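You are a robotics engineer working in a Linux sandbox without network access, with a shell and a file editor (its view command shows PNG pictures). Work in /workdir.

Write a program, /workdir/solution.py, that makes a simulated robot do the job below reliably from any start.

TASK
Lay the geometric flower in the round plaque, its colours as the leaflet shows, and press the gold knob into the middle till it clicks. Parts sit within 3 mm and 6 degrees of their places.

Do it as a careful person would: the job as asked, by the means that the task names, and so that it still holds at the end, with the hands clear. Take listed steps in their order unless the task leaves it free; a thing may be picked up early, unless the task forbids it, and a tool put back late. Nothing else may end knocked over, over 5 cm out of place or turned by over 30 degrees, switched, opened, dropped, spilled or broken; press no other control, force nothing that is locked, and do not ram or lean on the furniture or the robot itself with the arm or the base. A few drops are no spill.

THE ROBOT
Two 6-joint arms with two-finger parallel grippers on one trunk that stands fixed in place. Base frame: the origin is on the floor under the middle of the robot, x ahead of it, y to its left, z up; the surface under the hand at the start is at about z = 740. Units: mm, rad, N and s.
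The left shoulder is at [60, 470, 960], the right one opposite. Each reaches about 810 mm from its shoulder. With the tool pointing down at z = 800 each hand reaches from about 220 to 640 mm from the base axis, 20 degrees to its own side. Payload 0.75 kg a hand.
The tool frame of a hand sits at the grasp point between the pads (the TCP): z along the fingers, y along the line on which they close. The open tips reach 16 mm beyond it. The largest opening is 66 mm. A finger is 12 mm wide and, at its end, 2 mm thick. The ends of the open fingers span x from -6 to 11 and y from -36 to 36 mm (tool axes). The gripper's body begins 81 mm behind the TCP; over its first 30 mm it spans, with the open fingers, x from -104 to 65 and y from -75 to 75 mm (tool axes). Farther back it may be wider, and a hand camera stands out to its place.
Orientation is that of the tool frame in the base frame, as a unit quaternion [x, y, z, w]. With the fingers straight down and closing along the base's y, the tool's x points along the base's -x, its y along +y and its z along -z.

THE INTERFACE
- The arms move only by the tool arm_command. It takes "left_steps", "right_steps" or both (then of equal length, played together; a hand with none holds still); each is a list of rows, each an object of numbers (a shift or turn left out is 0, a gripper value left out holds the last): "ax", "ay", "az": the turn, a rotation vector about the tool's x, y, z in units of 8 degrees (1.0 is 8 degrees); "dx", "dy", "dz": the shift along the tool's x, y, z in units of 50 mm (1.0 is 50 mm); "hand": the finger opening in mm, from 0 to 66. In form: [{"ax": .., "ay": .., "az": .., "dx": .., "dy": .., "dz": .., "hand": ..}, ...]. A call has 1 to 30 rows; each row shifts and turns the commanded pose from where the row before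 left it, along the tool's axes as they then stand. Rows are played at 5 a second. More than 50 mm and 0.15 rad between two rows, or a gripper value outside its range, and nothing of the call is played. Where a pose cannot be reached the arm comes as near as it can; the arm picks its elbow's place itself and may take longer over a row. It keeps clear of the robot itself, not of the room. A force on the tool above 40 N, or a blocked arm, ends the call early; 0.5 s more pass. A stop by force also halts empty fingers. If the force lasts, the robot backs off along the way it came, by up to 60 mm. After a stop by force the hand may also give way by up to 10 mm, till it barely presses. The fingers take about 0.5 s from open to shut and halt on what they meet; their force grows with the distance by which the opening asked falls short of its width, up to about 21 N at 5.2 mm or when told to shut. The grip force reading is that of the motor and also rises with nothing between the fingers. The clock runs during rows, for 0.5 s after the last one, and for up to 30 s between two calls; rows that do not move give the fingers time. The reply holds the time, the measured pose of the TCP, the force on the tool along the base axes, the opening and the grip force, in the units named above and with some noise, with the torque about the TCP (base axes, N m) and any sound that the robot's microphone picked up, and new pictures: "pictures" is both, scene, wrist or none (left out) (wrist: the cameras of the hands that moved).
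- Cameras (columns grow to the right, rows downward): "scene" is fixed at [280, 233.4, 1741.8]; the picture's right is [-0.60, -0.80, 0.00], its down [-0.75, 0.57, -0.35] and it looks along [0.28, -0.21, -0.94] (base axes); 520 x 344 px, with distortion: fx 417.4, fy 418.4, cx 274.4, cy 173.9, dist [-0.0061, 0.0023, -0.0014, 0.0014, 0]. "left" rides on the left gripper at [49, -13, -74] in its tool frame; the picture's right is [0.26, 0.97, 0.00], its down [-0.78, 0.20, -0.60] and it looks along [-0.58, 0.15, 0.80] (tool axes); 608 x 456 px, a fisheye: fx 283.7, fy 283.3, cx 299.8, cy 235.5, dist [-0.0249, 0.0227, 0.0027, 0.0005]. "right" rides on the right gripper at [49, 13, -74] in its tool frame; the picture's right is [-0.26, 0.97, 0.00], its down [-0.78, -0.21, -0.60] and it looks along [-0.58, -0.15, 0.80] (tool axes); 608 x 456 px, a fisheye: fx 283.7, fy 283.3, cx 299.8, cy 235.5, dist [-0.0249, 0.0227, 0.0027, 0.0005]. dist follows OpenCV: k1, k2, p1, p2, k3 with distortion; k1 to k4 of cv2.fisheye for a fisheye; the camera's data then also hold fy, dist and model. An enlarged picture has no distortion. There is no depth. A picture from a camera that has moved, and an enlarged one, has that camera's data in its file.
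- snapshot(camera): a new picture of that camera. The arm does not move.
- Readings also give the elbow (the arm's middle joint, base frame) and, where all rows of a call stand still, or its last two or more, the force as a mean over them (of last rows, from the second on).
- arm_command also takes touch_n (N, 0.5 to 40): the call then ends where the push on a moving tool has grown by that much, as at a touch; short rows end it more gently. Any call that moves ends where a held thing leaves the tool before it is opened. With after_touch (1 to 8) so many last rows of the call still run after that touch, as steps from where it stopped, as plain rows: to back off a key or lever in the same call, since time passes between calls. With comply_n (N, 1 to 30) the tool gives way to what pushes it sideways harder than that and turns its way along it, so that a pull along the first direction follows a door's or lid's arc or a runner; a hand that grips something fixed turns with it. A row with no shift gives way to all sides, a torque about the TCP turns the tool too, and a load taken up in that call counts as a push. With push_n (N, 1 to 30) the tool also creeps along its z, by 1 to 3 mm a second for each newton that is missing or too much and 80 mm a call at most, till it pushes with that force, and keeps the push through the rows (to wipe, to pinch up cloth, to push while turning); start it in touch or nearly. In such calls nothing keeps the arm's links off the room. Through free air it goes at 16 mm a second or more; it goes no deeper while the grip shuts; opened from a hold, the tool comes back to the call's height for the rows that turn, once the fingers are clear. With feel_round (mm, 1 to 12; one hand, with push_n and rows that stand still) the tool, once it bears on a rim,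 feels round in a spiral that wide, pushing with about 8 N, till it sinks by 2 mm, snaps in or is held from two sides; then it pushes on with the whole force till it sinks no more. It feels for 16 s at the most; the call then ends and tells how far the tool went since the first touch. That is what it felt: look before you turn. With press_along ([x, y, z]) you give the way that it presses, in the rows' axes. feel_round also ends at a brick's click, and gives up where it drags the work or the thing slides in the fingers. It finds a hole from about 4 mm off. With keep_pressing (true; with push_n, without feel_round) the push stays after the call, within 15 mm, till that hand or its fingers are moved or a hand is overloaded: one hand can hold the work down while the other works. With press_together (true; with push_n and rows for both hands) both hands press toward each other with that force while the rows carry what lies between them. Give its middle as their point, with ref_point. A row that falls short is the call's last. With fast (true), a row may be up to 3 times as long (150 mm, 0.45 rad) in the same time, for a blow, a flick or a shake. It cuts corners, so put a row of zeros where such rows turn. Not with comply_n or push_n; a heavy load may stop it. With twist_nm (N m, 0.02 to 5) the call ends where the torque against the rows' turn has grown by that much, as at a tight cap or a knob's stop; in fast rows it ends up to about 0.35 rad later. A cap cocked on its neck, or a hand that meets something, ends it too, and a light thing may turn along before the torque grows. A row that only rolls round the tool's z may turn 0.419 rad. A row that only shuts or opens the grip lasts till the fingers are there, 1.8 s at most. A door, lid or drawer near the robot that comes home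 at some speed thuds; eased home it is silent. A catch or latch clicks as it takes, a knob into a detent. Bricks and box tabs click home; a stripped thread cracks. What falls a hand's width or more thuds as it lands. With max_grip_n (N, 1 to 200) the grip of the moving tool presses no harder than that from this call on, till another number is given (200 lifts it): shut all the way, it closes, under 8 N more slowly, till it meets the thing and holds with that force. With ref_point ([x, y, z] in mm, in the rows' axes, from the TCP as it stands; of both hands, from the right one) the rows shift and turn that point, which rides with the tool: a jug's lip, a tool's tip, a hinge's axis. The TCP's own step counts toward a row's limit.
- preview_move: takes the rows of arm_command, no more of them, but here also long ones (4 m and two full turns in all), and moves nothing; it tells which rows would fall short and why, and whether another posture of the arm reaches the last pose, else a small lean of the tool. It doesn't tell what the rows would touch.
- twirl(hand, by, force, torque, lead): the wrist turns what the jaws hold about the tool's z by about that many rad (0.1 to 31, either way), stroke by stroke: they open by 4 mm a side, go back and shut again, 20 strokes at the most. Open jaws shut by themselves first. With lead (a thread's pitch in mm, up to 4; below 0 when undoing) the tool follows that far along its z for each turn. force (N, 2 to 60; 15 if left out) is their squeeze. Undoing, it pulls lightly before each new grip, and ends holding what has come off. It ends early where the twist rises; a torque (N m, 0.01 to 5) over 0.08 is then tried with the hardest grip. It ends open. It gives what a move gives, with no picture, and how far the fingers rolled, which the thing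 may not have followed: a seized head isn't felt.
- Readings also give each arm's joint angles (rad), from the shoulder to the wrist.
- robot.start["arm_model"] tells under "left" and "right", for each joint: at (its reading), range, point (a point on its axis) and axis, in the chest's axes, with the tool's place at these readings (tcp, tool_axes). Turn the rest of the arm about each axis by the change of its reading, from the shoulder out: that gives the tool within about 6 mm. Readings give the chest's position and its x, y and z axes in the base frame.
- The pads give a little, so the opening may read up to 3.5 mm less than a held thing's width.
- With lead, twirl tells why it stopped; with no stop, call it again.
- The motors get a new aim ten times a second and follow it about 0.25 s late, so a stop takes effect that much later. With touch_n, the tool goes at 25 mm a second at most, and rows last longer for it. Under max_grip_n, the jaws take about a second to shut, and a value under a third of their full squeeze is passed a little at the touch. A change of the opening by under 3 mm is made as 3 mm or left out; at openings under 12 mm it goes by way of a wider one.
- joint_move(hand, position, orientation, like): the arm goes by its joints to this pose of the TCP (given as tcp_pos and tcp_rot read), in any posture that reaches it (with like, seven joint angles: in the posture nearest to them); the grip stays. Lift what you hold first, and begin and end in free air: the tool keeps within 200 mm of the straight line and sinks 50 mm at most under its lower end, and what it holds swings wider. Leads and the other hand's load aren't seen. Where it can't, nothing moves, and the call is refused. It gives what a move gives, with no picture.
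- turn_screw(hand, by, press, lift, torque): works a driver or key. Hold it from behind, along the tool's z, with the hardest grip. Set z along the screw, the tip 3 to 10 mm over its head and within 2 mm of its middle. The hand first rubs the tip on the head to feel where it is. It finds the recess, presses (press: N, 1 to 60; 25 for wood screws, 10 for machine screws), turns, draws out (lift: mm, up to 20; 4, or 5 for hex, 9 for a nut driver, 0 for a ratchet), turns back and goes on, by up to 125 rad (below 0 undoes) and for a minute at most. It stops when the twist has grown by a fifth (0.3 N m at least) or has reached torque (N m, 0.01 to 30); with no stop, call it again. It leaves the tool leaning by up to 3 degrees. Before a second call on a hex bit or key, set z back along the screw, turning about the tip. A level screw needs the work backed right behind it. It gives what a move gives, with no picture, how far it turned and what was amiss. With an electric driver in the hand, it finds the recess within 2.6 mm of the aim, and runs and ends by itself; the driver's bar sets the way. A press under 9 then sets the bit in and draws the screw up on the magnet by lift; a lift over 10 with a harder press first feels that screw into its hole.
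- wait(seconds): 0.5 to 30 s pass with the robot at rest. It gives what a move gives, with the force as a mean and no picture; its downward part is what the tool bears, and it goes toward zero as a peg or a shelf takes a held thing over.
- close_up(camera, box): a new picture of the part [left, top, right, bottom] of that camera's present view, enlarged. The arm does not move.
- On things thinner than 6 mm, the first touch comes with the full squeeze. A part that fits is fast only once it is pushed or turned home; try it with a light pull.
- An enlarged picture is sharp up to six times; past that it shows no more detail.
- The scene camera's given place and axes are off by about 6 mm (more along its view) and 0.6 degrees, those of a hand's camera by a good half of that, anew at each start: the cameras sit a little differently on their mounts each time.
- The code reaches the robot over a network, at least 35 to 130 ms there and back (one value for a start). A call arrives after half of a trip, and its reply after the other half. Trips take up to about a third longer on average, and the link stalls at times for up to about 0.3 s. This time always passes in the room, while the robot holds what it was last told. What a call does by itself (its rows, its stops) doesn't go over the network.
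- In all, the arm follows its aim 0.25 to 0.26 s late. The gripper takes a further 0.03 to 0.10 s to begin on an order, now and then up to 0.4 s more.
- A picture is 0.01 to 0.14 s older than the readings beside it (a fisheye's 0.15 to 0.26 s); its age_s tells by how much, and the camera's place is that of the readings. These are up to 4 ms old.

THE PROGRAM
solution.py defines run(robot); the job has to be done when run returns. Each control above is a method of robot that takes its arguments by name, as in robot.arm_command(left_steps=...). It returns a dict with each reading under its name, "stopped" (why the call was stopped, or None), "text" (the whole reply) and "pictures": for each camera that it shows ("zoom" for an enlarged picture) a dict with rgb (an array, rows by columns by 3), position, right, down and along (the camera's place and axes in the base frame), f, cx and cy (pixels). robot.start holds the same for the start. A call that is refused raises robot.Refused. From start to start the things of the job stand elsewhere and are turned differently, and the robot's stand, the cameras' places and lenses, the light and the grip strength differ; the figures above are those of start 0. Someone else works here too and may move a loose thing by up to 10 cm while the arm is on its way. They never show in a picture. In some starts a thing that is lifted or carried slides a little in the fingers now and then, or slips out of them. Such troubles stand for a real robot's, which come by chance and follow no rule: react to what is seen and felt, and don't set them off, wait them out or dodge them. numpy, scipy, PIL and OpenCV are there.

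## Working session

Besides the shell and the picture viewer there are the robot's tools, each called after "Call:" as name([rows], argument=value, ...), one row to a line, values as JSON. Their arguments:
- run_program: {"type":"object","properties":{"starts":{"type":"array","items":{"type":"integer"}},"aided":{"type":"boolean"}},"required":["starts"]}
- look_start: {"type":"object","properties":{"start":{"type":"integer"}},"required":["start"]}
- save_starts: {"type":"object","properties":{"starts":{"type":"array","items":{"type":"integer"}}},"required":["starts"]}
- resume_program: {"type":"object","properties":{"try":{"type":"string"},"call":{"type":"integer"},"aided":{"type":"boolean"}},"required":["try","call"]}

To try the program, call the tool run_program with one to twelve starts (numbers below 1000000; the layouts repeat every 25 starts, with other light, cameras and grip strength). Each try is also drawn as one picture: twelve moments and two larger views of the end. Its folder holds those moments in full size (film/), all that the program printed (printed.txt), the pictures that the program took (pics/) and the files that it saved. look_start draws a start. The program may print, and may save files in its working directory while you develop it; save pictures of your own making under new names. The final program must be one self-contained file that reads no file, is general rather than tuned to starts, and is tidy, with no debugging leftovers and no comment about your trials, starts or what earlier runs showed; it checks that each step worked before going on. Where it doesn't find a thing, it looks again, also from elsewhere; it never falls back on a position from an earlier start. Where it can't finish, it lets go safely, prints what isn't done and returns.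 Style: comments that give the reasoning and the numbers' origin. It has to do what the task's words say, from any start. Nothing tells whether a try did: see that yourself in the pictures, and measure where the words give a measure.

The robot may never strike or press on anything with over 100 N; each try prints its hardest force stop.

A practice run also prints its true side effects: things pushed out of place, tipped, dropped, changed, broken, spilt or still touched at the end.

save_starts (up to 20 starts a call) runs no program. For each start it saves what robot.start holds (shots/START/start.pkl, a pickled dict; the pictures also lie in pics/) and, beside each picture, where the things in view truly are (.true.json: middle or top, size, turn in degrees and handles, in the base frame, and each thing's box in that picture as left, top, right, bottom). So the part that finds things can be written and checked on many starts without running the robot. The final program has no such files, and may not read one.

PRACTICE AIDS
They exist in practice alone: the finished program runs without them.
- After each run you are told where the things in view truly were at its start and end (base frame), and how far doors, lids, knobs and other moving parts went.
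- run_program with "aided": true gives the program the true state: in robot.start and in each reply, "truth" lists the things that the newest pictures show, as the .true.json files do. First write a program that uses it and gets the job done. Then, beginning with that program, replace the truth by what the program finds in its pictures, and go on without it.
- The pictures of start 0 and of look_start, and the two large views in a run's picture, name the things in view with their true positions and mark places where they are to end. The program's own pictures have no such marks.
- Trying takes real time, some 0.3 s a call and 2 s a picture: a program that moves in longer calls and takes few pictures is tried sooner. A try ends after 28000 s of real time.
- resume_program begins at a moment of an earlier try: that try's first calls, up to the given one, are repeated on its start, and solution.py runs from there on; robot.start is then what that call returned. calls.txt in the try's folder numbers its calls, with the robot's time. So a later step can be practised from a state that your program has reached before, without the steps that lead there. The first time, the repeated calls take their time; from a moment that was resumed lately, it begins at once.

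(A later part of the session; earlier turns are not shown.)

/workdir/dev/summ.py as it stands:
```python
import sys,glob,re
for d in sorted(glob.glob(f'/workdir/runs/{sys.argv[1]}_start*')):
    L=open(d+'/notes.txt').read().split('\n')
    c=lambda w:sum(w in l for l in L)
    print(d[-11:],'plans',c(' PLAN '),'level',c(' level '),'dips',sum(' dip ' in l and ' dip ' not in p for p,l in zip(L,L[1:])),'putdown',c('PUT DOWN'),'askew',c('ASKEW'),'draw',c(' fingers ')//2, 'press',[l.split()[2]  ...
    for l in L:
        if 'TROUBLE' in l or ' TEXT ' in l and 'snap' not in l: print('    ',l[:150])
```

Call:
run_program(starts=[1,2,6,7,11,12])

```text
start 1: the program ran to its end; ended at 810 s after 519 calls; force stops 0; side effects: none; picture: runs/024_start1/film.png
truly, at the start (base frame, mm): round plaque middle [508.0, -46.0, 751.0], turned -89.0 degrees; yellow petal middle [475.0, 295.0, 754.0], turned -152.0 degrees; teal petal middle [478.0, 205.0, 754.0], turned -5.0 degrees; yellow petal middle [638.0, 180.0, 754.0], turned -151.0 degrees; teal petal middle [478.0, 141.0, 754.0], turned 3.0 degrees; yellow petal middle [549.0, 199.0, 754.0], turned -42.0 degrees; teal petal middle [563.0, 284.0, 754.0], turned 147.0 degrees; blue petal middle [469.0, -250.0, 754.0], turned 26.0 degrees; green petal middle [441.0, -377.0, 753.0], turned 85.0 degrees; blue petal middle [594.0, -239.0, 754.0], turned -5.0 degrees; green petal middle [541.0, -398.0, 754.0], turned 44.0 degrees; blue petal middle [587.0, -307.0, 754.0], turned -108.0 degrees; green petal middle [674.0, -338.0, 754.0], turned -133.0 degrees; gold knob middle [639.0, 257.0, 756.0], turned -69.0 degrees; wide petal board middle [557.0, -306.0, 743.0], turned -87.0 degrees
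truly, at the end (base frame, mm): round plaque middle [491.0, -43.0, 751.0], turned -90.0 degrees; yellow petal middle [490.0, -94.0, 765.0], turned 88.0 degrees; teal petal middle [535.0, -69.0, 765.0], turned 149.0 degrees; yellow petal middle [445.0, -17.0, 765.0], turned 149.0 degrees; teal petal middle [445.0, -68.0, 765.0], turned -150.0 degrees; yellow petal middle [535.0, -17.0, 765.0], turned 31.0 degrees; teal petal middle [490.0, 9.0, 765.0], turned 89.0 degrees; blue petal middle [535.0, 33.0, 765.0], turned 60.0 degrees; green petal middle [577.0, -44.0, 765.0], turned 0.0 degrees; blue petal middle [403.0, -42.0, 765.0], turned 180.0 degrees; green petal middle [447.0, 33.0, 765.0], turned 120.0 degrees; blue petal middle [533.0, -119.0, 765.0], turned -60.0 degrees; green petal middle [446.0, -118.0, 765.0], turned -120.0 degrees; gold knob middle [491.0, -43.0, 767.0], turned -123.0 degrees; wide petal board middle [557.0, -306.0, 743.0], turned -87.0 degrees
The flower is laid and the knob has clicked.
calls 519 t 808.0

start 2: the program ran to its end; ended at 922 s after 607 calls; force stops 0; side effects: none; picture: runs/024_start2/film.png
truly, at the start (base frame, mm): round plaque middle [523.0, 111.0, 751.0], turned -92.0 degrees; yellow petal middle [470.0, 438.0, 754.0], turned 9.0 degrees; teal petal middle [472.0, 374.0, 754.0], turned -3.0 degrees; yellow petal middle [647.0, 386.0, 754.0], turned -88.0 degrees; teal petal middle [474.0, 310.0, 754.0], turned 5.0 degrees; yellow petal middle [586.0, 361.0, 754.0], turned 101.0 degrees; teal petal middle [657.0, 462.0, 754.0], turned -35.0 degrees; blue petal middle [620.0, -82.0, 754.0], turned -161.0 degrees; green petal middle [522.0, -92.0, 754.0], turned 88.0 degrees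; blue petal middle [425.0, -259.0, 752.0], turned -27.0 degrees; green petal middle [550.0, -240.0, 754.0], turned 170.0 degrees; blue petal middle [676.0, -230.0, 753.0], turned 175.0 degrees; green petal middle [594.0, -173.0, 754.0], turned 5.0 degrees; gold knob middle [648.0, 302.0, 756.0], turned 126.0 degrees; slim petal board middle [541.0, 376.0, 743.0], turned -88.0 degrees; wide petal board middle [553.0, -173.0, 743.0], turned -89.0 degrees
truly, at the end (base frame, mm): round plaque middle [508.0, 105.0, 751.0], turned -92.0 degrees; yellow petal middle [506.0, 53.0, 765.0], turned -92.0 degrees; teal petal middle [551.0, 78.0, 765.0], turned -33.0 degrees; yellow petal middle [463.0, 133.0, 764.0], turned 148.0 degrees; teal petal middle [461.0, 81.0, 765.0], turned 28.0 degrees; yellow petal middle [553.0, 129.0, 765.0], turned 28.0 degrees; teal petal middle [509.0, 157.0, 765.0], turned 89.0 degrees; blue petal middle [554.0, 179.0, 765.0], turned 58.0 degrees; green petal middle [466.0, 183.0, 765.0], turned 118.0 degrees; blue petal middle [420.0, 108.0, 765.0], turned 178.0 degrees; green petal middle [461.0, 31.0, 765.0], turned -122.0 degrees; blue petal middle [549.0, 28.0, 765.0], turned -62.0 degrees; green petal middle [595.0, 102.0, 765.0], turned -2.0 degrees; gold knob middle [508.0, 105.0, 767.0], turned 93.0 degrees
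Looking again: a blue petal is not where it was seen
   STOPPED 384 stopped in row 18 (right hand): the held thing left the tool; the comm
Looking again: stopped in row 18 (right hand): the held thing left the tool; the commanded pose is now the measured one
The flower is laid and the knob has clicked.
calls 607 t 920.8

start 6: the program ran to its end; ended at 872 s after 546 calls; force stops 0; side effects: none; picture: runs/024_start6/film.png
truly, at the start (base frame, mm): round plaque middle [558.0, -5.0, 751.0], turned -90.0 degrees; yellow petal middle [478.0, 309.0, 754.0], turned -173.0 degrees; teal petal middle [470.0, 256.0, 754.0], turned -3.0 degrees; yellow petal middle [628.0, 327.0, 754.0], turned -23.0 degrees; teal petal middle [482.0, 183.0, 754.0], turned 104.0 degrees; yellow petal middle [613.0, 164.0, 754.0], turned 149.0 degrees; teal petal middle [556.0, 258.0, 754.0], turned 6.0 degrees; blue petal middle [506.0, -215.0, 754.0], turned -41.0 degrees; green petal middle [436.0, -375.0, 753.0], turned 72.0 degrees; blue petal middle [618.0, -183.0, 754.0], turned -150.0 degrees; green petal middle [537.0, -356.0, 754.0], turned -67.0 degrees; blue petal middle [624.0, -333.0, 754.0], turned -79.0 degrees; green petal middle [589.0, -265.0, 754.0], turned 4.0 degrees; gold knob middle [653.0, 270.0, 756.0], turned 68.0 degrees; slim petal board middle [540.0, 258.0, 743.0], turned -88.0 degrees
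truly, at the end (base frame, mm): round plaque middle [476.0, 10.0, 751.0], turned -87.0 degrees; yellow petal middle [478.0, -42.0, 765.0], turned 93.0 degrees; teal petal middle [522.0, -13.0, 765.0], turned -28.0 degrees; yellow petal middle [519.0, 38.0, 765.0], turned 33.0 degrees; teal petal middle [432.0, -18.0, 765.0], turned -147.0 degrees; yellow petal middle [429.0, 34.0, 765.0], turned 153.0 degrees; teal petal middle [473.0, 62.0, 765.0], turned -87.0 degrees; blue petal middle [516.0, 88.0, 765.0], turned 63.0 degrees; green petal middle [563.0, 15.0, 765.0], turned 3.0 degrees; blue petal middle [388.0, 5.0, 765.0], turned -177.0 degrees; green petal middle [428.0, 84.0, 765.0], turned 123.0 degrees; blue petal middle [523.0, -64.0, 765.0], turned -57.0 degrees; green petal middle [436.0, -68.0, 765.0], turned -117.0 degrees; gold knob middle [476.0, 10.0, 767.0], turned 62.0 degrees; slim petal board middle [540.0, 258.0, 743.0], turned -88.0 degrees; wide petal board middle [548.0, -265.0, 743.0], turned -90.0 degrees
Looking again: the plaque is not where it was seen
The flower is laid and the knob has clicked.
calls 546 t 870.5

start 7: the program ran to its end; ended at 812 s after 528 calls; force stops 0; side effects: none; picture: runs/024_start7/film.png
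truly, at the start (base frame, mm): round plaque middle [558.0, -5.0, 751.0], turned -90.0 degrees; yellow petal middle [478.0, 319.0, 754.0], turned 7.0 degrees; teal petal middle [478.0, 255.0, 754.0], turned -5.0 degrees; yellow petal middle [661.0, 364.0, 753.0], turned 116.0 degrees; teal petal middle [478.0, 191.0, 754.0], turned 3.0 degrees; yellow petal middle [544.0, 189.0, 754.0], turned 106.0 degrees; teal petal middle [564.0, 255.0, 754.0], turned 4.0 degrees; blue petal middle [456.0, -203.0, 754.0], turned -29.0 degrees; green petal middle [611.0, -367.0, 754.0], turned -67.0 degrees; blue petal middle [566.0, -179.0, 754.0], turned 108.0 degrees; green petal middle [441.0, -329.0, 754.0], turned 173.0 degrees; blue petal middle [670.0, -238.0, 753.0], turned -79.0 degrees; green petal middle [605.0, -287.0, 754.0], turned 104.0 degrees; gold knob middle [599.0, 201.0, 756.0], turned 10.0 degrees; slim petal board middle [548.0, 255.0, 743.0], turned -90.0 degrees; wide petal board middle [548.0, -265.0, 743.0], turned -90.0 degrees
truly, at the end (base frame, mm): round plaque middle [550.0, -5.0, 751.0], turned -90.0 degrees; yellow petal middle [550.0, -57.0, 765.0], turned -90.0 degrees; teal petal middle [595.0, -31.0, 765.0], turned 149.0 degrees; yellow petal middle [504.0, 21.0, 765.0], turned 150.0 degrees; teal petal middle [505.0, -31.0, 765.0], turned -149.0 degrees; yellow petal middle [594.0, 21.0, 765.0], turned 31.0 degrees; teal petal middle [549.0, 47.0, 765.0], turned -90.0 degrees; blue petal middle [593.0, 71.0, 765.0], turned 60.0 degrees; green petal middle [505.0, 71.0, 764.0], turned 120.0 degrees; blue petal middle [594.0, -81.0, 765.0], turned -60.0 degrees; green petal middle [637.0, -5.0, 765.0], turned 0.0 degrees; blue petal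 middle [463.0, -6.0, 764.0], turned -180.0 degrees; green petal middle [506.0, -82.0, 765.0], turned -120.0 degrees; gold knob middle [550.0, -5.0, 767.0], turned 23.0 degrees; wide petal board middle [548.0, -265.0, 743.0], turned -90.0 degrees
The flower is laid and the knob has clicked.
calls 528 t 810.9

start 11: the program ran to its end; ended at 1007 s after 631 calls; force stops 0; side effects: none; picture: runs/024_start11/film.png
truly, at the start (base frame, mm): round plaque middle [561.0, -17.0, 751.0], turned -92.0 degrees; yellow petal middle [478.0, 319.0, 754.0], turned 7.0 degrees; teal petal middle [478.0, 255.0, 754.0], turned -5.0 degrees; yellow petal middle [624.0, 295.0, 754.0], turned -179.0 degrees; teal petal middle [386.0, 347.0, 748.0], turned -65.0 degrees; yellow petal middle [519.0, 204.0, 754.0], turned 156.0 degrees; teal petal middle [564.0, 255.0, 754.0], turned 4.0 degrees; blue petal middle [571.0, -349.0, 754.0], turned 90.0 degrees; green petal middle [501.0, -288.0, 754.0], turned -107.0 degrees; blue petal middle [657.0, -242.0, 754.0], turned 113.0 degrees; green petal middle [421.0, -345.0, 752.0], turned 68.0 degrees; blue petal middle [499.0, -369.0, 754.0], turned -90.0 degrees; green petal middle [678.0, -334.0, 752.0], turned 131.0 degrees; gold knob middle [645.0, 205.0, 756.0], turned -97.0 degrees; slim petal board middle [548.0, 255.0, 743.0], turned -90.0 degrees; wide petal board middle [549.0, -266.0, 743.0], turned -91.0 degrees
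truly, at the end (base frame, mm): round plaque middle [552.0, -19.0, 751.0], turned -92.0 degrees; yellow petal middle [549.0, -71.0, 765.0], turned -92.0 degrees; teal petal middle [505.0, -43.0, 765.0], turned 28.0 degrees; yellow petal middle [507.0, 10.0, 764.0], turned 148.0 degrees; teal petal middle [595.0, -46.0, 765.0], turned 146.0 degrees; yellow petal middle [597.0, 5.0, 765.0], turned -152.0 degrees; teal petal middle [554.0, 33.0, 765.0], turned -92.0 degrees; blue petal middle [464.0, -15.0, 765.0], turned 178.0 degrees; green petal middle [639.0, -22.0, 765.0], turned -2.0 degrees; blue petal middle [592.0, -97.0, 765.0], turned -62.0 degrees; green petal middle [511.0, 59.0, 765.0], turned 118.0 degrees; blue petal middle [599.0, 56.0, 765.0], turned 58.0 degrees; green petal middle [505.0, -93.0, 765.0], turned -122.0 degrees; gold knob middle [552.0, -19.0, 767.0], turned -88.0 degrees; wide petal board middle [549.0, -267.0, 743.0], turned -91.0 degrees; slim petal board middle [548.0, 255.0, 743.0], turned -90.0 degrees
Looking again: a blue petal or something beside it is under a finger
Looking again: a blue petal does not lie in its pocket
Looking again: a blue petal does not lie in its pocket
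The flower is laid and the knob has clicked.
calls 631 t 1005.4

start 12: the program ran to its end; ended at 813 s after 538 calls; force stops 0; side effects: none; picture: runs/024_start12/film.png
truly, at the start (base frame, mm): round plaque middle [558.0, 8.0, 751.0], turned -86.0 degrees; yellow petal middle [475.0, 322.0, 754.0], turned 11.0 degrees; teal petal middle [479.0, 259.0, 754.0], turned -1.0 degrees; yellow petal middle [560.0, 328.0, 754.0], turned -4.0 degrees; teal petal middle [483.0, 195.0, 754.0], turned 7.0 degrees; yellow petal middle [593.0, 186.0, 754.0], turned -10.0 degrees; teal petal middle [565.0, 264.0, 754.0], turned 8.0 degrees; blue petal middle [508.0, -221.0, 754.0], turned 14.0 degrees; green petal middle [515.0, -284.0, 754.0], turned -178.0 degrees; blue petal middle [665.0, -176.0, 754.0], turned -40.0 degrees; green petal middle [483.0, -358.0, 754.0], turned -155.0 degrees; blue petal middle [670.0, -291.0, 754.0], turned 94.0 degrees; green petal middle [591.0, -219.0, 754.0], turned -78.0 degrees; gold knob middle [657.0, 338.0, 756.0], turned 126.0 degrees; wide petal board middle [560.0, -279.0, 743.0], turned -83.0 degrees; slim petal board middle [549.0, 263.0, 743.0], turned -86.0 degrees
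truly, at the end (base frame, mm): round plaque middle [543.0, 7.0, 751.0], turned -85.0 degrees; yellow petal middle [547.0, -44.0, 765.0], turned -85.0 degrees; teal petal middle [589.0, -15.0, 765.0], turned -26.0 degrees; yellow petal middle [585.0, 37.0, 765.0], turned 36.0 degrees; teal petal middle [501.0, -22.0, 765.0], turned -144.0 degrees; yellow petal middle [495.0, 29.0, 765.0], turned 154.0 degrees; teal petal middle [538.0, 59.0, 765.0], turned -85.0 degrees; blue petal middle [580.0, 87.0, 765.0], turned 65.0 degrees; green petal middle [492.0, 79.0, 765.0], turned 125.0 degrees; blue petal middle [457.0, 0.0, 765.0], turned -175.0 degrees; green petal middle [630.0, 15.0, 765.0], turned 5.0 degrees; blue petal middle [593.0, -64.0, 765.0], turned -55.0 degrees; green petal middle [505.0, -72.0, 765.0], turned -115.0 degrees; gold knob middle [543.0, 7.0, 767.0], turned 61.0 degrees; slim petal board middle [549.0, 263.0, 743.0], turned -86.0 degrees; wide petal board middle [561.0, -279.0, 743.0], turned -83.0 degrees
The flower is laid and the knob has clicked.
calls 538 t 811.7
```

```bash
cd /workdir; python3 dev/summ.py 024; grep -v '   fits' runs/024_start11/notes.txt | awk '$1>=285 && $1<=440' | cut -c1-150 | uniq
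```

```text
/024_start1 plans 13 level 13 dips 13 putdown 0 askew 0 draw 2 press ['13']
024_start11 plans 17 level 15 dips 16 putdown 1 askew 0 draw 2 press ['28']
     315 TROUBLE a blue petal or something beside it is under a finger 
     356 TROUBLE a blue petal does not lie in its pocket 
     390 TROUBLE a blue petal does not lie in its pocket 
024_start12 plans 14 level 13 dips 14 putdown 1 askew 0 draw 2 press ['13']
/024_start2 plans 16 level 13 dips 14 putdown 1 askew 0 draw 3 press ['13']
     290 TROUBLE a blue petal is not where it was seen 
     384 TROUBLE stopped in row 18 (right hand): the held thing left the tool; the commanded pose is now the measured one 
/024_start6 plans 13 level 13 dips 13 putdown 0 askew 0 draw 2 press ['18']
     31 TROUBLE the plaque is not where it was seen 
/024_start7 plans 14 level 13 dips 13 putdown 1 askew 0 draw 2 press ['8']
287 find blue petal [569.7, -338.8, 745.7] [-0.0, -0.0, 90.3] 0.99
289 pick err [1.1, 0.6, 0.6]
290 width 34.9
293 held [0.1, 0.5, 24.9] [0.6, 0.5, 0.2] [0.0, -0.1, 0.1] 0.9
294 plaque 0 223 [-1.8, -0.9, -1.0] [-0.2, -0.0, -0.0]
294 hover [-0.4, -1.2, 29.3] [-0.1, -5.5, 0.2]
295 hover [0.7, -0.3, 20.1] [0.4, -5.8, -0.1]
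297 held [0.0, 0.5, 25.1] [0.0, -0.0, -0.1] [0.0, -0.1, 0.0] 0.92
298 plaque 0 171 [0.1, -0.3, -1.3] [-0.2, 0.0, -0.0]
298 hover [3.4, -0.7, 4.2] [-0.2, -6.1, -0.3]
299 dip   [4.7, 0.2, -5.1] [0.1, -6.5, 0.4] [-1.7, -3.4, 2.4]
300 ahead [0.5, 0.7, -6.5] [0.5, -6.2, 0.3] [-4.7, -2.5, 2.8]
301 half  [-0.1, 0.8, -6.6] [-0.1, 0.9, -4.6] [0.5, -3.1, 0.2] [-1.4, 2.5, 0.7]
302 level [-0.3, 0.7, -6.3] [0.4, -0.0, 0.2] [-0.3, 2.0, 3.6]
307 plaque 0 376 [0.1, -0.4, -1.4] [-0.1, -0.1, -0.0]
307 seated blue petal [-1.1, -0.5, -1.0] 0.5 0.85 aside 1.0
307 DRAW [362.0, -14.5, 762.0] 26.1 goal [362.0, -15.0, 762.0] 27.7
309 find blue petal [655.0, -233.9, 745.1] [0.0, 0.0, 112.3] 1.0
309 PLAN blue petal pocket 10 direct True lengthwise False [0.0, 0.21] cost 3.2 opening 54.5
312 find blue petal [653.6, -233.8, 745.4] [-0.0, -0.0, 112.9] 0.94
314 pick err [-0.8, -0.3, -1.8]
315 pick err [1.6, 0.7, 3.8]
315 TROUBLE a blue petal or something beside it is under a finger 
321 scene plaque 661 [363.0, -14.2, 762.5] [-0.0, -0.1, 26.2]
321 seated yellow petal [-3.5, -1.4, 14.9] -0.6 0.82 aside 0.2
321 seated teal petal [-0.4, 0.4, 2.8] -0.0 0.94 aside 0.2
321 seated yellow petal [0.1, 1.6, 8.3] -0.2 0.94 aside 0.3
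321 seated teal petal [0.7, 0.3, -0.7] -1.0 0.99 aside 0.8
321 seated yellow petal [-0.1, 0.1, -4.5] 0.2 0.97 aside 0.6
321 seated teal petal [0.6, 0.8, -5.6] -0.0 0.98 aside 0.3
321 seated blue petal [-3.1, 0.3, 11.5] 0.0 0.95 aside 0.3
321 seated blue petal [-0.1, 1.5, 7.9] 0.3 0.98 aside 0.3
325 DRAW [363.1, -14.1, 762.0] 26.2 goal [362.0, -15.0, 762.0] 27.7
328 find blue petal [655.1, -233.9, 745.0] [0.0, 0.0, 112.3] 1.0
328 PLAN blue petal pocket 10 direct True lengthwise False [0.0, 0.21] cost 3.2 opening 54.5
332 find blue petal [653.7, -233.8, 745.5] [-0.0, -0.0, 112.7] 0.96
334 pick err [0.2, -1.1, 0.3]
335 width 38.0
339 held [-1.3, 1.3, 22.0] [-0.9, 1.3, 3.5] [-2.9, -0.4, -13.8] 0.35
340 plaque 0 266 [-0.3, -0.7, -0.6] [-0.3, -0.1, 0.0]
340 hover [3.7, 1.2, 29.0] [0.7, -6.0, -0.1]
342 held [-0.9, 1.6, 21.6] [-1.3, 1.6, 3.9] [-2.7, -0.3, -12.6] 0.33
343 plaque 0 210 [0.1, 0.0, -1.0] [-0.2, -0.1, -0.1]
343 hover [4.7, -1.7, 4.0] [-0.1, -6.5, 0.1]
344 hover [3.2, 2.1, 6.2] [0.5, -6.3, -0.0]
345 hover [4.1, 1.4, 4.6] [0.0, -6.0, 0.1]
346 hover [5.1, -0.0, 3.3] [0.0, -6.5, 0.1]
347 dip   [4.5, -1.3, -3.0] [-0.1, -6.3, -0.2] [0.4, -1.1, 1.5]
348 ahead [-1.4, -1.9, -2.7] [-0.0, -6.2, -0.0] [-0.9, -4.1, 1.8]
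349 half  [-2.4, 0.1, -4.1] [-2.5, 0.1, -2.2] [0.1, -3.0, -0.0] [2.2, -0.9, 2.3]
350 half  [-1.6, 0.0, -5.7] [-1.7, -0.0, -3.6] [0.0, -3.3, -0.1] [1.9, -1.4, 8.7]
351 level [-2.2, -0.1, -3.5] [0.2, 0.0, 0.1] [2.7, 3.4, 1.6]
356 plaque 0 314 [-0.3, -0.0, -0.7] [-0.1, -0.0, 0.0]
356 seated blue petal [-3.8, -1.7, 5.8] -23.8 0.59 aside 3.9
356 TROUBLE a blue petal does not lie in its pocket 
360 scene plaque 630 [363.0, -14.1, 762.5] [-0.0, -0.1, 26.2]
360 seated yellow petal [-3.6, -1.5, 15.2] -0.5 0.83 aside 0.2
360 seated teal petal [0.7, -0.0, -1.3] -0.7 0.9 aside 0.5
360 seated yellow petal [0.1, 1.5, 7.8] -0.2 0.93 aside 0.3
360 seated teal petal [0.8, 0.4, 0.6] -1.2 1.0 aside 0.8
360 seated yellow petal [0.2, -0.2, -1.9] 0.3 0.93 aside 0.6
360 seated teal petal [0.5, 0.8, -5.4] -0.1 0.97 aside 0.3
360 seated blue petal [-3.1, 0.2, 11.5] 0.0 0.97 aside 0.3
360 seated blue petal [-0.1, 1.5, 8.3] 0.3 0.98 aside 0.3
364 DRAW [363.1, -14.1, 762.0] 26.2 goal [362.0, -15.0, 762.0] 27.7
367 find blue petal [404.3, -95.8, 760.0] [7.6, 11.3, -83.5] 0.76
367 find blue petal [404.4, -95.9, 759.7] [7.5, 10.8, -84.0] 0.81
367 find blue petal [404.4, -96.0, 759.9] [7.9, 10.7, -83.7] 0.75
367 find blue petal [404.4, -95.9, 759.7] [7.6, 10.8, -84.0] 0.81
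367 PLAN blue petal pocket 10 direct True lengthwise False [0.0, 0.0] cost 0.0 opening 51.9
370 find blue petal [405.0, -97.8, 757.8] [8.0, 2.3, -84.5] 0.88
370 find blue petal [405.0, -97.8, 757.8] [8.1, 2.3, -84.5] 0.88
370 find blue petal [403.6, -96.9, 760.5] [0.0, 0.0, -85.0] 0.8
372 pick err [-0.8, -0.5, -1.4]
373 width 35.5
376 held [-0.8, 0.7, 26.8] [1.3, 0.7, -3.7] [0.0, 0.0, 0.9] 0.64
377 plaque 0 220 [-0.5, -1.0, -0.6] [-0.1, -0.1, -0.0]
377 hover [4.7, 1.9, 25.0] [-0.1, -5.8, 0.7]
379 held [-0.7, 0.9, 26.6] [-0.1, 0.1, 0.2] [0.0, -0.0, 0.3] 0.63
380 plaque 0 198 [0.4, 0.4, -0.8] [-0.1, -0.0, 0.0]
380 hover [4.6, -0.2, 4.7] [0.2, -6.4, 0.3]
381 dip   [3.4, 0.3, -4.3] [-0.1, -6.2, -0.1] [-3.1, -4.0, 0.8]
382 ahead [-2.5, 0.4, -4.3] [0.0, -5.7, -0.1] [-2.2, -4.9, 2.0]
383 half  [-3.4, 0.8, -3.1] [-3.4, 0.9, -1.4] [0.1, -2.8, 0.2] [4.6, 3.2, 0.0]
384 half  [-2.2, 0.7, -5.6] [-2.3, 0.7, -3.9] [0.2, -2.7, -0.0] [6.5, 2.9, -0.4]
385 level [-2.0, 0.4, -4.1] [0.0, 0.2, 0.1] [3.2, 2.9, 2.1]
390 plaque 0 318 [-0.5, -0.1, -0.7] [-0.1, 0.0, -0.0]
390 seated blue petal [-2.9, -1.4, 4.8] -0.7 0.61 aside 3.0
390 TROUBLE a blue petal does not lie in its pocket 
394 scene plaque 629 [363.0, -14.1, 762.4] [-0.2, -0.2, 26.1]
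394 seated yellow petal [-3.4, -1.4, 14.4] -0.7 0.8 aside 0.2
394 seated teal petal [-0.3, 0.4, 2.7] -0.2 0.95 aside 0.3
394 seated yellow petal [0.1, 1.5, 8.1] -0.2 0.94 aside 0.3
394 seated teal petal [0.3, 0.2, -2.9] -0.9 1.0 aside 0.8
394 seated yellow petal [1.0, -1.4, 8.0] 0.9 0.97 aside 0.5
394 seated teal petal [0.7, 0.8, -5.8] 0.0 0.98 aside 0.4
394 seated blue petal [-3.0, 0.2, 10.8] 0.1 0.96 aside 0.2
394 seated blue petal [-0.1, 1.6, 8.5] 0.4 0.98 aside 0.4
398 DRAW [363.0, -14.0, 762.0] 26.1 goal [362.0, -15.0, 762.0] 27.7
401 find blue petal [405.3, -97.4, 755.6] [0.0, -0.0, -64.6] 0.73
401 find blue petal [405.3, -97.4, 755.7] [0.0, -0.0, -64.7] 0.73
401 find blue petal [405.3, -97.4, 755.6] [0.0, -0.0, -64.6] 0.73
401 find blue petal [405.3, -97.4, 755.7] [0.0, -0.0, -64.7] 0.73
401 PLAN blue petal pocket 10 direct True lengthwise False [0.0, 0.0] cost 0.0 opening 51.9
404 find blue petal [405.1, -97.5, 756.9] [9.7, 6.1, -63.6] 0.98
406 pick err [0.2, -1.0, 0.8]
407 width 34.9
410 held [0.4, 0.3, 24.4] [0.5, 0.3, 1.0] [-0.0, -0.1, 0.2] 0.92
411 plaque 0 221 [-0.1, -0.5, -0.5] [-0.1, -0.1, 0.0]
411 hover [3.1, 0.4, 25.4] [-0.1, -6.1, 0.4]
413 held [0.5, 0.3, 24.4] [-0.1, 0.0, 0.1] [-0.0, -0.1, 0.0] 0.92
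414 plaque 0 185 [0.1, -0.5, -0.9] [-0.2, -0.0, -0.0]
414 hover [2.6, 0.1, 5.2] [-0.2, -6.1, 0.5]
415 hover [4.0, 1.0, 5.1] [-0.0, -6.6, -0.2]
416 dip   [4.1, 0.4, -3.5] [-0.1, -6.2, -0.2] [1.1, 0.4, 1.0]
417 ahead [0.1, 0.2, -4.3] [0.2, -5.9, -0.2] [0.2, -3.4, 2.1]
418 half  [-0.1, 0.2, -5.6] [-0.2, 0.1, -3.6] [0.2, -3.1, -0.1] [5.1, 3.8, -0.2]
419 level [-0.1, -0.3, -6.1] [0.1, 0.0, -0.2] [5.8, 4.6, -0.9]
424 plaque 0 321 [-0.8, 0.3, -0.7] [-0.1, 0.0, 0.0]
424 seated blue petal [-0.2, 0.1, -0.9] -0.6 0.95 aside 0.6
424 DRAW [362.2, -14.8, 762.0] 26.1 goal [362.0, -15.0, 762.0] 27.7
426 find green petal [422.5, -335.2, 745.1] [-10.0, -6.1, 68.4] 0.99
426 find green petal [422.5, -335.2, 745.2] [-9.9, -6.2, 68.4] 0.99
426 find green petal [422.5, -335.2, 745.1] [-10.0, -6.1, 68.4] 0.99
426 find green petal [422.5, -335.2, 745.2] [-9.9, -6.2, 68.4] 0.99
426 PLAN green petal pocket 7 direct True lengthwise False [0.0, -0.14] cost 0.1 opening 51.9
429 find green petal [423.9, -335.1, 742.8] [-12.9, -8.0, 68.6] 0.92
429 find green petal [423.9, -335.1, 742.8] [-13.0, -8.3, 68.7] 0.92
429 find green petal [423.9, -335.1, 742.8] [-12.9, -8.0, 68.6] 0.92
431 pick err [1.3, 1.7, 0.8]
432 pick err [0.7, 0.1, 0.3]
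433 width 35.1
436 held [1.7, -0.0, 24.3] [0.1, -0.0, 0.6] [0.0, 0.1, -0.0] 0.76
437 plaque 0 181 [0.4, 1.9, -1.1] [0.2, -0.1, 0.0]
437 hover [-2.5, -1.3, 20.8] [-0.3, -4.3, -1.0]
438 hover [-0.9, -1.4, 15.0] [0.1, -5.4, -0.4]
439 hover [1.4, -1.0, 17.5] [0.0, -5.8, -0.0]
```

```bash
cd /workdir/dev; ls; wc -l src/*; cat src/80_lay.py
```

```text
M.pkl
S.py
_all.py
acc.pkl
acc2.pkl
build.py
cam.py
d1.py
d2.py
d3.py
dbg.py
e1.py
e2.py
e3.py
e4.py
ed.py
g1.py
ins.py
k1.py
k1.txt
k2.py
k3.py
k4.py
k5.py
k6.py
k7.py
k8.py
k9.py
kin_006_start13.pkl
kin_006_start4.pkl
kn.py
l1.py
m.png
mont.py
mot.py
old70.py
pf.py
pf2.py
pl1.py
r.png
r1.py
r2.py
rect.py
sheet.py
sheet0.png
sheet18.png
sheet9.png
sol020.py
src
src_020
src_022
src_old
summ.py
t.py
und.py
v1.py
v2.py
x1.py
x2.py
x3.py
x4.py
x5.py
z.png
  144 src/10_geom.py
   51 src/20_shapes.py
  172 src/30_plaque.py
  313 src/40_parts.py
  278 src/50_arm.py
   69 src/55_calib.py
   84 src/60_scene.py
   47 src/62_leaflet.py
  130 src/65_grasp.py
  178 src/70_job.py
  147 src/75_slide.py
  324 src/80_lay.py
  110 src/90_run.py
 2047 total
# ---------------------------------------------------------------- Laying the parts

BETWEEN_FINGERS = [170, 70, 430, 330]  # the box of a hand's picture that shows a held part


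class Load:
    """A part in a hand: its pose in the tool's frame, where it lay, and whether it has run into something."""

    def __init__(self, kind, pose, origin):
        self.kind, self.pose, self.origin, self.bumped = kind, pose, origin, False


def is_holding(arm):
    return arm.load is not None and arm.width > 10  # no part is thinner than 16 mm


def same_turn(kind, pose, yaw):
    """The same part, with its frame turned by its symmetry to lie nearest to this yaw."""
    off = wrap(yaw - pose.yaw)
    return pose @ Pose.flat(0, 0, 0, off if kind.round else off - wrap(off, 2 * math.pi / kind.turns))


def pick(table, arm, kind, pose, grasp):
    """Take a part and lift it. A last look from 22 mm above the grasp leaves little room for the arm's errors."""
    table.travel(arm, pose @ grasp.approach, 66)
    arm.steer((pose @ grasp.approach).shifted(EZ * 22), step=12)
    seen = table.find(arm.look(), kind, pose, 15)
    if seen is None:
        raise table.miss(kind, pose.p, "is not where it was seen")
    seen = same_turn(kind, seen, pose.yaw)
    if abs(wrap(seen.yaw - pose.yaw)) > 0.25:
        raise Trouble(f"a {kind.name} has been turned")
    target = seen @ grasp.approach
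    if not arm.reaches(target, 0.015):
        # Only a changed tilt can cause this, and the tilt is the least certain part of the pose.
        target = Pose(pose.R, seen.p) @ grasp.approach
    arm.steer(target.shifted(EZ * 14), grip=grasp.opening)
    arm.steer(target, step=5)
    note('pick err', f1(arm.pose.p - target.p))
    if np.linalg.norm(arm.pose.p - target.p) > 1.8:
        arm.steer(target, force=NO_FORCE)
        note('pick err', f1(arm.pose.p - target.p))
    if arm.pose.p[2] > target.p[2] + 3.5:
        raise table.miss(kind, pose.p, "or something beside it is under a finger")
    middle = arm.pose.inv()(seen([0, 0, TIP_HEIGHT]))
    arm.set_grip(0)
    note('width', arm.width)
    # The pads give by up to 3.5 mm.
    if not kind.width - 5 < arm.width < (60 if grasp.lengthwise else kind.width + 3):
        raise table.miss(kind, pose.p, "did not come between the fingers")
    R = grasp.hold.R.T
    arm.load = Load(kind, Pose(R, (middle * [1, grasp.lengthwise, 1]) - R @ EZ * TIP_HEIGHT), seen)
    table.lift(arm)


def see_load(arm):
    """Measure anew how the part sits: it may have slid."""
    load = arm.load
    if not is_holding(arm):
        raise Trouble(f"a {load.kind.name} slipped out of the fingers")
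    picture = arm.look(BETWEEN_FINGERS)
    pose, share = measure_held(picture, load.kind, load.pose, load.bumped)
    note('held', f1(pose.p), f1((load.pose.inv() @ pose).p), f1(eul(load.pose.inv() @ pose)), f2(share))
    keep('held', pic=picture, name=load.kind.name, expected=load.pose, held=pose, share=share)
    if share > 0.5:
        load.pose = pose


def insert(table, arm, seat):
    """Bring the held part to the floor of its pocket, by the seat's way. Returns whether it went in.

    Part and plaque are measured by the same camera from the same place, so the camera's errors cancel.
    """
    nose = EX * seat.nose * seat.length

    def tool(*stage):
        return plaque @ seat.pose(*stage) @ arm.load.pose.inv()

    def part():
        return (plaque @ seat.place).inv() @ arm.pose @ arm.load.pose

    def point():
        return part()(nose) - nose

    def hover(height, slack):
        for _ in range(4):
            note('hover', f1(point()), f1(eul(part())))
            if apart(arm.pose.p, tool(1, 1, -height).p) < slack:
                return True
            arm.steer(tool(1, 1, -height))
        return apart(arm.pose.p, tool(1, 1, -height).p) < slack + 0.7

    plaque = table.plaque
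    table.travel(arm, tool(1, 1, -20))
    see_load(arm)
    plaque = table.see_plaque(arm.look())
    # The laid parts stand 11 mm high, with 4 mm or more between them and the next one.
    if not hover(18, 4):
        return False
    arm.steer(tool(1, 1, -4))
    see_load(arm)
    plaque = table.see_plaque(arm.look())
    if not hover(4, 1.3):
        return False
    arm.load.bumped = True
    # The point dips in and is pushed forward. A few newtons guide the part, and do not turn it in the pads.
    ahead = (plaque @ seat.place).R[:, 0] * seat.nose
    arm.steer(tool(1, 1, min(3.5, seat.tilt * seat.length)), force=NO_FORCE, step=3)
    note('dip  ', f1(point()), f1(eul(part())), f1(arm.force))
    if point()[2] > -1.2:
        arm.steer(tool(1, 1, 3), force=-1.5 * EZ)
        note('dip  ', f1(point()), f1(eul(part())), f1(arm.force))
    arm.steer(tool(1, 0, 4), force=2.5 * ahead - 1.5 * EZ, step=2)
    note('ahead', f1(point()), f1(eul(part())), f1(arm.force))
    for down in (3, 6):
        if apart(point(), np.zeros(2)) > 5:
            return False  # the point has not caught in the pocket's corner
        arm.steer(tool(0.75, 0, 5), tool(0.5, 0, POCKET_DEPTH), force=2.5 * ahead - down * EZ, step=2)
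        note('half ', f1(point()), f1(part().p), f1(eul(part())), f1(arm.force))
        if part().p[2] < -POCKET_DEPTH / 2:
            break
    if apart(point(), np.zeros(2)) > 3.5:
        return False
    arm.steer(tool(0.25, 0, POCKET_DEPTH), tool(0, 0, POCKET_DEPTH), force=ahead - 5 * EZ)
    note('level', f1(part().p), f1(eul(part())), f1(arm.force))
    # With one end on the rim, its middle stays half a pocket's depth too high.
    return part().p[2] < -POCKET_DEPTH / 2 - 0.5


SPINS = sorted(np.arange(-6, 7) * 0.5, key=abs)


def free_spots(table, arm):
    """Bare places on the table near an arm: first those well off the plaque, which may have been moved."""
    spots = [np.array([x, y * arm.sign, TABLE_Z]) for x in range(280, 420, 25) for y in range(170, 440, 25)]
    # A part reaches 37 mm from its middle, and the open fingers as far.
    spots = [spot for spot in spots
             if apart(spot, table.plaque.p) > PLAQUE_RADIUS + 60 and apart(spot, arm.shoulder) > 310
             and np.linalg.norm(table.wood - spot[:2], axis=1).min(initial=99) > 40
             and all(apart(spot, pose.p) > 75 for _, pose in table.loose)]
    return sorted(spots, key=lambda spot: (apart(spot, table.plaque.p) < PLAQUE_RADIUS + 130, apart(spot, arm.pose.p)))


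def put_down(table, arm):
    """Lay the held part where the arm can take it with an upright hand, or else where it lay."""
    load, arm.load = arm.load, None
    hold, yaw = load.pose.inv(), (arm.pose @ load.pose).yaw - arm.bearing(arm.pose.p)
    places = (Pose.flat(*spot, yaw + spin + arm.bearing(spot)) for spot in free_spots(table, arm) for spin in SPINS)
    place = next((p for p in places if arm.reaches(p @ hold, 0.1) and body_is_clear(p @ hold, TABLE_Z + 20)),
                 load.origin)
    note('PUT DOWN', f1(place.p))
    table.travel(arm, place @ hold)
    arm.steer((place @ hold).shifted(EZ * 8))
    arm.steer(place @ hold, force=-2 * EZ, step=4)
    table.let_go(arm)
    table.loose.append((load.kind, place))


def take_askew(table, arm, kind, rough, pictures):
    """Take a part that lies on its side or leans on something, across the narrow way of its patch of colour."""
    floor = table.support(rough.p)
    patch = find_patch(pictures, kind.colour, np.r_[rough.p[:2], floor + 10], table.known_parts())
    keep('patch', pics=pictures, name=kind.name, rough=rough, patch=patch)
    trouble = table.miss(kind, rough.p, "is not where it was seen")
    if patch is None:
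        raise trouble
    middle, yaw, width = patch
    bearing = arm.bearing(middle)
    target = arm.tips_at(np.r_[middle[:2], floor + 9], bearing + wrap(yaw - bearing, math.pi), 0.03)
    note('ASKEW', kind.name, f1(middle), f1(math.degrees(yaw)), f1(width))
    table.travel(arm, target, min(66, width + 22))
    arm.steer(target.shifted(EZ * 32))
    arm.steer(target.shifted(EZ * 16))
    if arm.feel_down(16):
        arm.steer(arm.pose.shifted(EZ * 2), force=NO_FORCE)
    arm.set_grip(0)
    note('width', arm.width)
    arm.load = Load(kind, target.inv() @ Pose.flat(*middle[:2], floor, yaw), rough)
    if not is_holding(arm):
        raise trouble
    arm.steer(raised(arm.pose, CARRY_Z + 10), step=12)


def lay_flat(table, arm):
    """Set such a part down on the bare table, where it can be found again lying flat.

    Held by its faces, it is let go at a lean of 43 degrees: a petal on its side tips over from 34 degrees on.
    """
    lean = 0.75 if arm.width < PART_HEIGHT + 4 else 0.0

    def is_clear(tool):
        low = [point for point in tool(GRIPPER_BODY) if point[2] < TABLE_Z + 50]
        return (arm.reaches(tool, 0.15) and arm.reaches(raised(tool, CARRY_Z + 10), 0.15)
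                and all(apart(point, table.plaque.p) > PLAQUE_RADIUS + 30 for point in low)
                and all(apart(point, pose.p) > 60 for point in low for _, pose in table.loose))

    tools = (Pose(tool_axes(arm.bearing(spot) + spin) @ turn(EX * side * lean), spot + EZ * 8) @ Pose(p=-FINGERTIP)
             for spot in free_spots(table, arm) for spin in SPINS for side in (1, -1))
    tool = next(filter(is_clear, tools), None)
    if tool is None:
        raise Trouble("there is no room to lay a part down")
    note('LAY FLAT', f1(tool(FINGERTIP)), lean, f1(eul(tool)), f1(math.degrees(arm.roll(tool))))
    arm.steer(raised(tool, CARRY_Z + 10), step=30)
    arm.steer(tool.shifted(EZ * 24))
    arm.feel_down(26)
    arm.steer(arm.pose, force=NO_FORCE)
    arm.set_grip(arm.width + 9)
    arm.load = None
    arm.steer(arm.pose @ Pose(p=-35 * EZ))
    table.stale = True


def check_seat(table, arm, kind, seat):
    """Look at a laid part slantwise and across its length, as that shows an end left on the rim."""
    place = table.plaque @ seat.place
    bearing = arm.bearing(place.p)
    yaw = bearing + wrap(place.yaw + math.pi / 2 - bearing, math.pi)
    table.travel(arm, arm.tips_at(place.p - 45 * level(yaw) + EZ * (CARRY_Z - PLAQUE_Z), yaw, 0.03), 66)
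    picture = arm.look()
    place = table.see_plaque(picture) @ seat.place
    # With one side on the hole's rim, the knob leans by 12 degrees or more.
    askew = kind.round and (place.inv() @ measure_part(picture, kind.sunk, place)[0]).tilt > 0.12
    if askew or not lies_in(picture, kind, place):
        raise Trouble(f"a {kind.name} does not lie in its pocket")


def choose_part(table, kind):
    """Take a loose part off the list, and name its arm: one on the plaque first, else the nearest."""
    def misses(pose):
        return sum(apart(pose.p, place) < SAME_PLACE for place in table.missed)

    def candidates():
        return [pose for other, pose in table.loose if other is kind]

    if all(misses(pose) > 1 for pose in candidates()):
        for picture in table.lookouts():
            spotted = spot_parts(picture, kind.colour, WORK_X, picture.pose.p[1] + np.array([-260, 260]), BOARD_Z)
            table.add_loose([(other, pose) for other, pose, _ in spotted], picture.pose.p)
            if any(misses(pose) <= 1 for pose in candidates()):
                break
    if not candidates():
        raise Trouble(f"no loose {kind.name} is in sight")
    arm = table.hands[kind]
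    rough = min(candidates(), key=lambda pose: (misses(pose), -table.support(pose.p), apart(pose.p, arm.shoulder)))
    table.loose = [(other, pose) for other, pose in table.loose if pose is not rough]
    # Farther across than this, a part is beyond the arm's reach.
    return (table.other(arm) if rough.p[1] * arm.sign < -170 else arm), rough


def plan_grasp(table, arm, kind, pose):
    """The grasp for a part, and the seat that it leads into; no seat if the part has to be laid down nearer first."""
    plans = []
    # The far pockets leave least choice of grasp, so they get the near parts, which leave most.
    pockets = sorted(table.open_pockets(kind), key=lambda k: -apart(table.pocket(k).p, arm.shoulder))
    for rank, index in enumerate(pockets):
        seats = all_seats(kind, index)
        grasp, direct, cost = choose_grasp(arm, kind, pose, table.known_parts(), table.plaque, seats)
        covered = any(apart(other.p, table.pocket(index).p) < 35 for _, other in table.loose)
        plans.append((cost + 0.5 * rank + 9 * covered, grasp, direct, seats))
    cost, grasp, direct, seats = min(plans, key=lambda plan: plan[0])
    if grasp is None:
        raise table.miss(kind, pose.p, "lies out of reach")
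    note('PLAN', kind.name, 'pocket', seats[0].index, 'direct', direct, 'lengthwise', grasp.lengthwise, f2(grasp.key), 'cost', f1(cost), 'opening', f1(grasp.opening))
    return grasp, best_seat(arm, table.plaque, seats, grasp.hold) if direct else None


def lay(table, kind):
    """Bring one loose part of a kind into one of its pockets, or else to a place where it can be held better."""
    arm, rough = choose_part(table, kind)
    pictures = []
    # The part is looked for from 70 mm above, and if need be once more from the side.
    for aside in (0, 1.3 * arm.sign):
        table.travel(table.use(arm), arm.reaching(rough.p + EZ * 70, arm.bearing(rough.p) + aside, 0.03), 66)
        pictures.append(arm.look())
        pose = table.find(pictures[-1], kind, rough, 70)
        if pose:
            break
    else:
        take_askew(table, arm, kind, rough, pictures)
        lay_flat(table, arm)
        return
    # If what was found is a neighbour, the part that was looked for takes its place on the list.
    table.loose = [(other, rough if other is kind and apart(place.p, pose.p) < SAME_PLACE else place)
                   for other, place in table.loose]
    grasp, seat = plan_grasp(table, arm, kind, pose)
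    pick(table, arm, kind, pose, grasp)
    if kind is KNOB:
        table.clicks_before_knob = table.link.clicks
    if not (seat and any(insert(table, arm, seat) for _ in range(3))):
        put_down(table, arm)
        return
    table.let_go(arm)
    if not (kind is KNOB and table.clicked):
        check_seat(table, arm, kind, seat)
    table.seated.add(seat.index)


KNOB_TOP = PART_HEIGHT + Knob.DOME - POCKET_DEPTH


def press_knob(table):
    """Press on the seated knob with closed fingertips, harder and harder, till it clicks. True if it has."""
    if table.clicked:
        return True
    arm = table.use(min(table.arms, key=lambda arm: (arm in table.parked, apart(table.plaque.p, arm.shoulder))))
    table.travel(arm, arm.tips_at(table.plaque.p + EZ * 50, None, 0.1), 66)
    dome = arm.tips_at(table.see_plaque(arm.look())(EZ * KNOB_TOP), None, 0.1)
    arm.steer(dome.shifted(EZ * 12), grip=0)
    for _ in range(3):
        arm.steer(dome.shifted(EZ * 5))
        if apart(arm.pose.p, dome.p) < 1.5:
            break
    arm.steer(dome, force=-3 * EZ, step=3)
    note('dome', f1(arm.pose.p - dome.p), f1(arm.force))
    touch = arm.pose
    # Push fits take 5 to 45 N, and the robot stops by itself at 40. Fingers that sink by 8 mm have slid off the dome.
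    for force in range(8, 44, 5):
        arm.steer(touch, force=-force * EZ)
        note('press', force, f1(arm.pose.p - dome.p), f1(arm.force), table.link.clicks)
        if table.clicked or arm.pose.p[2] < touch.p[2] - 8:
            break
    table.let_go(arm)
    table.stale = True
    return table.clicked
```

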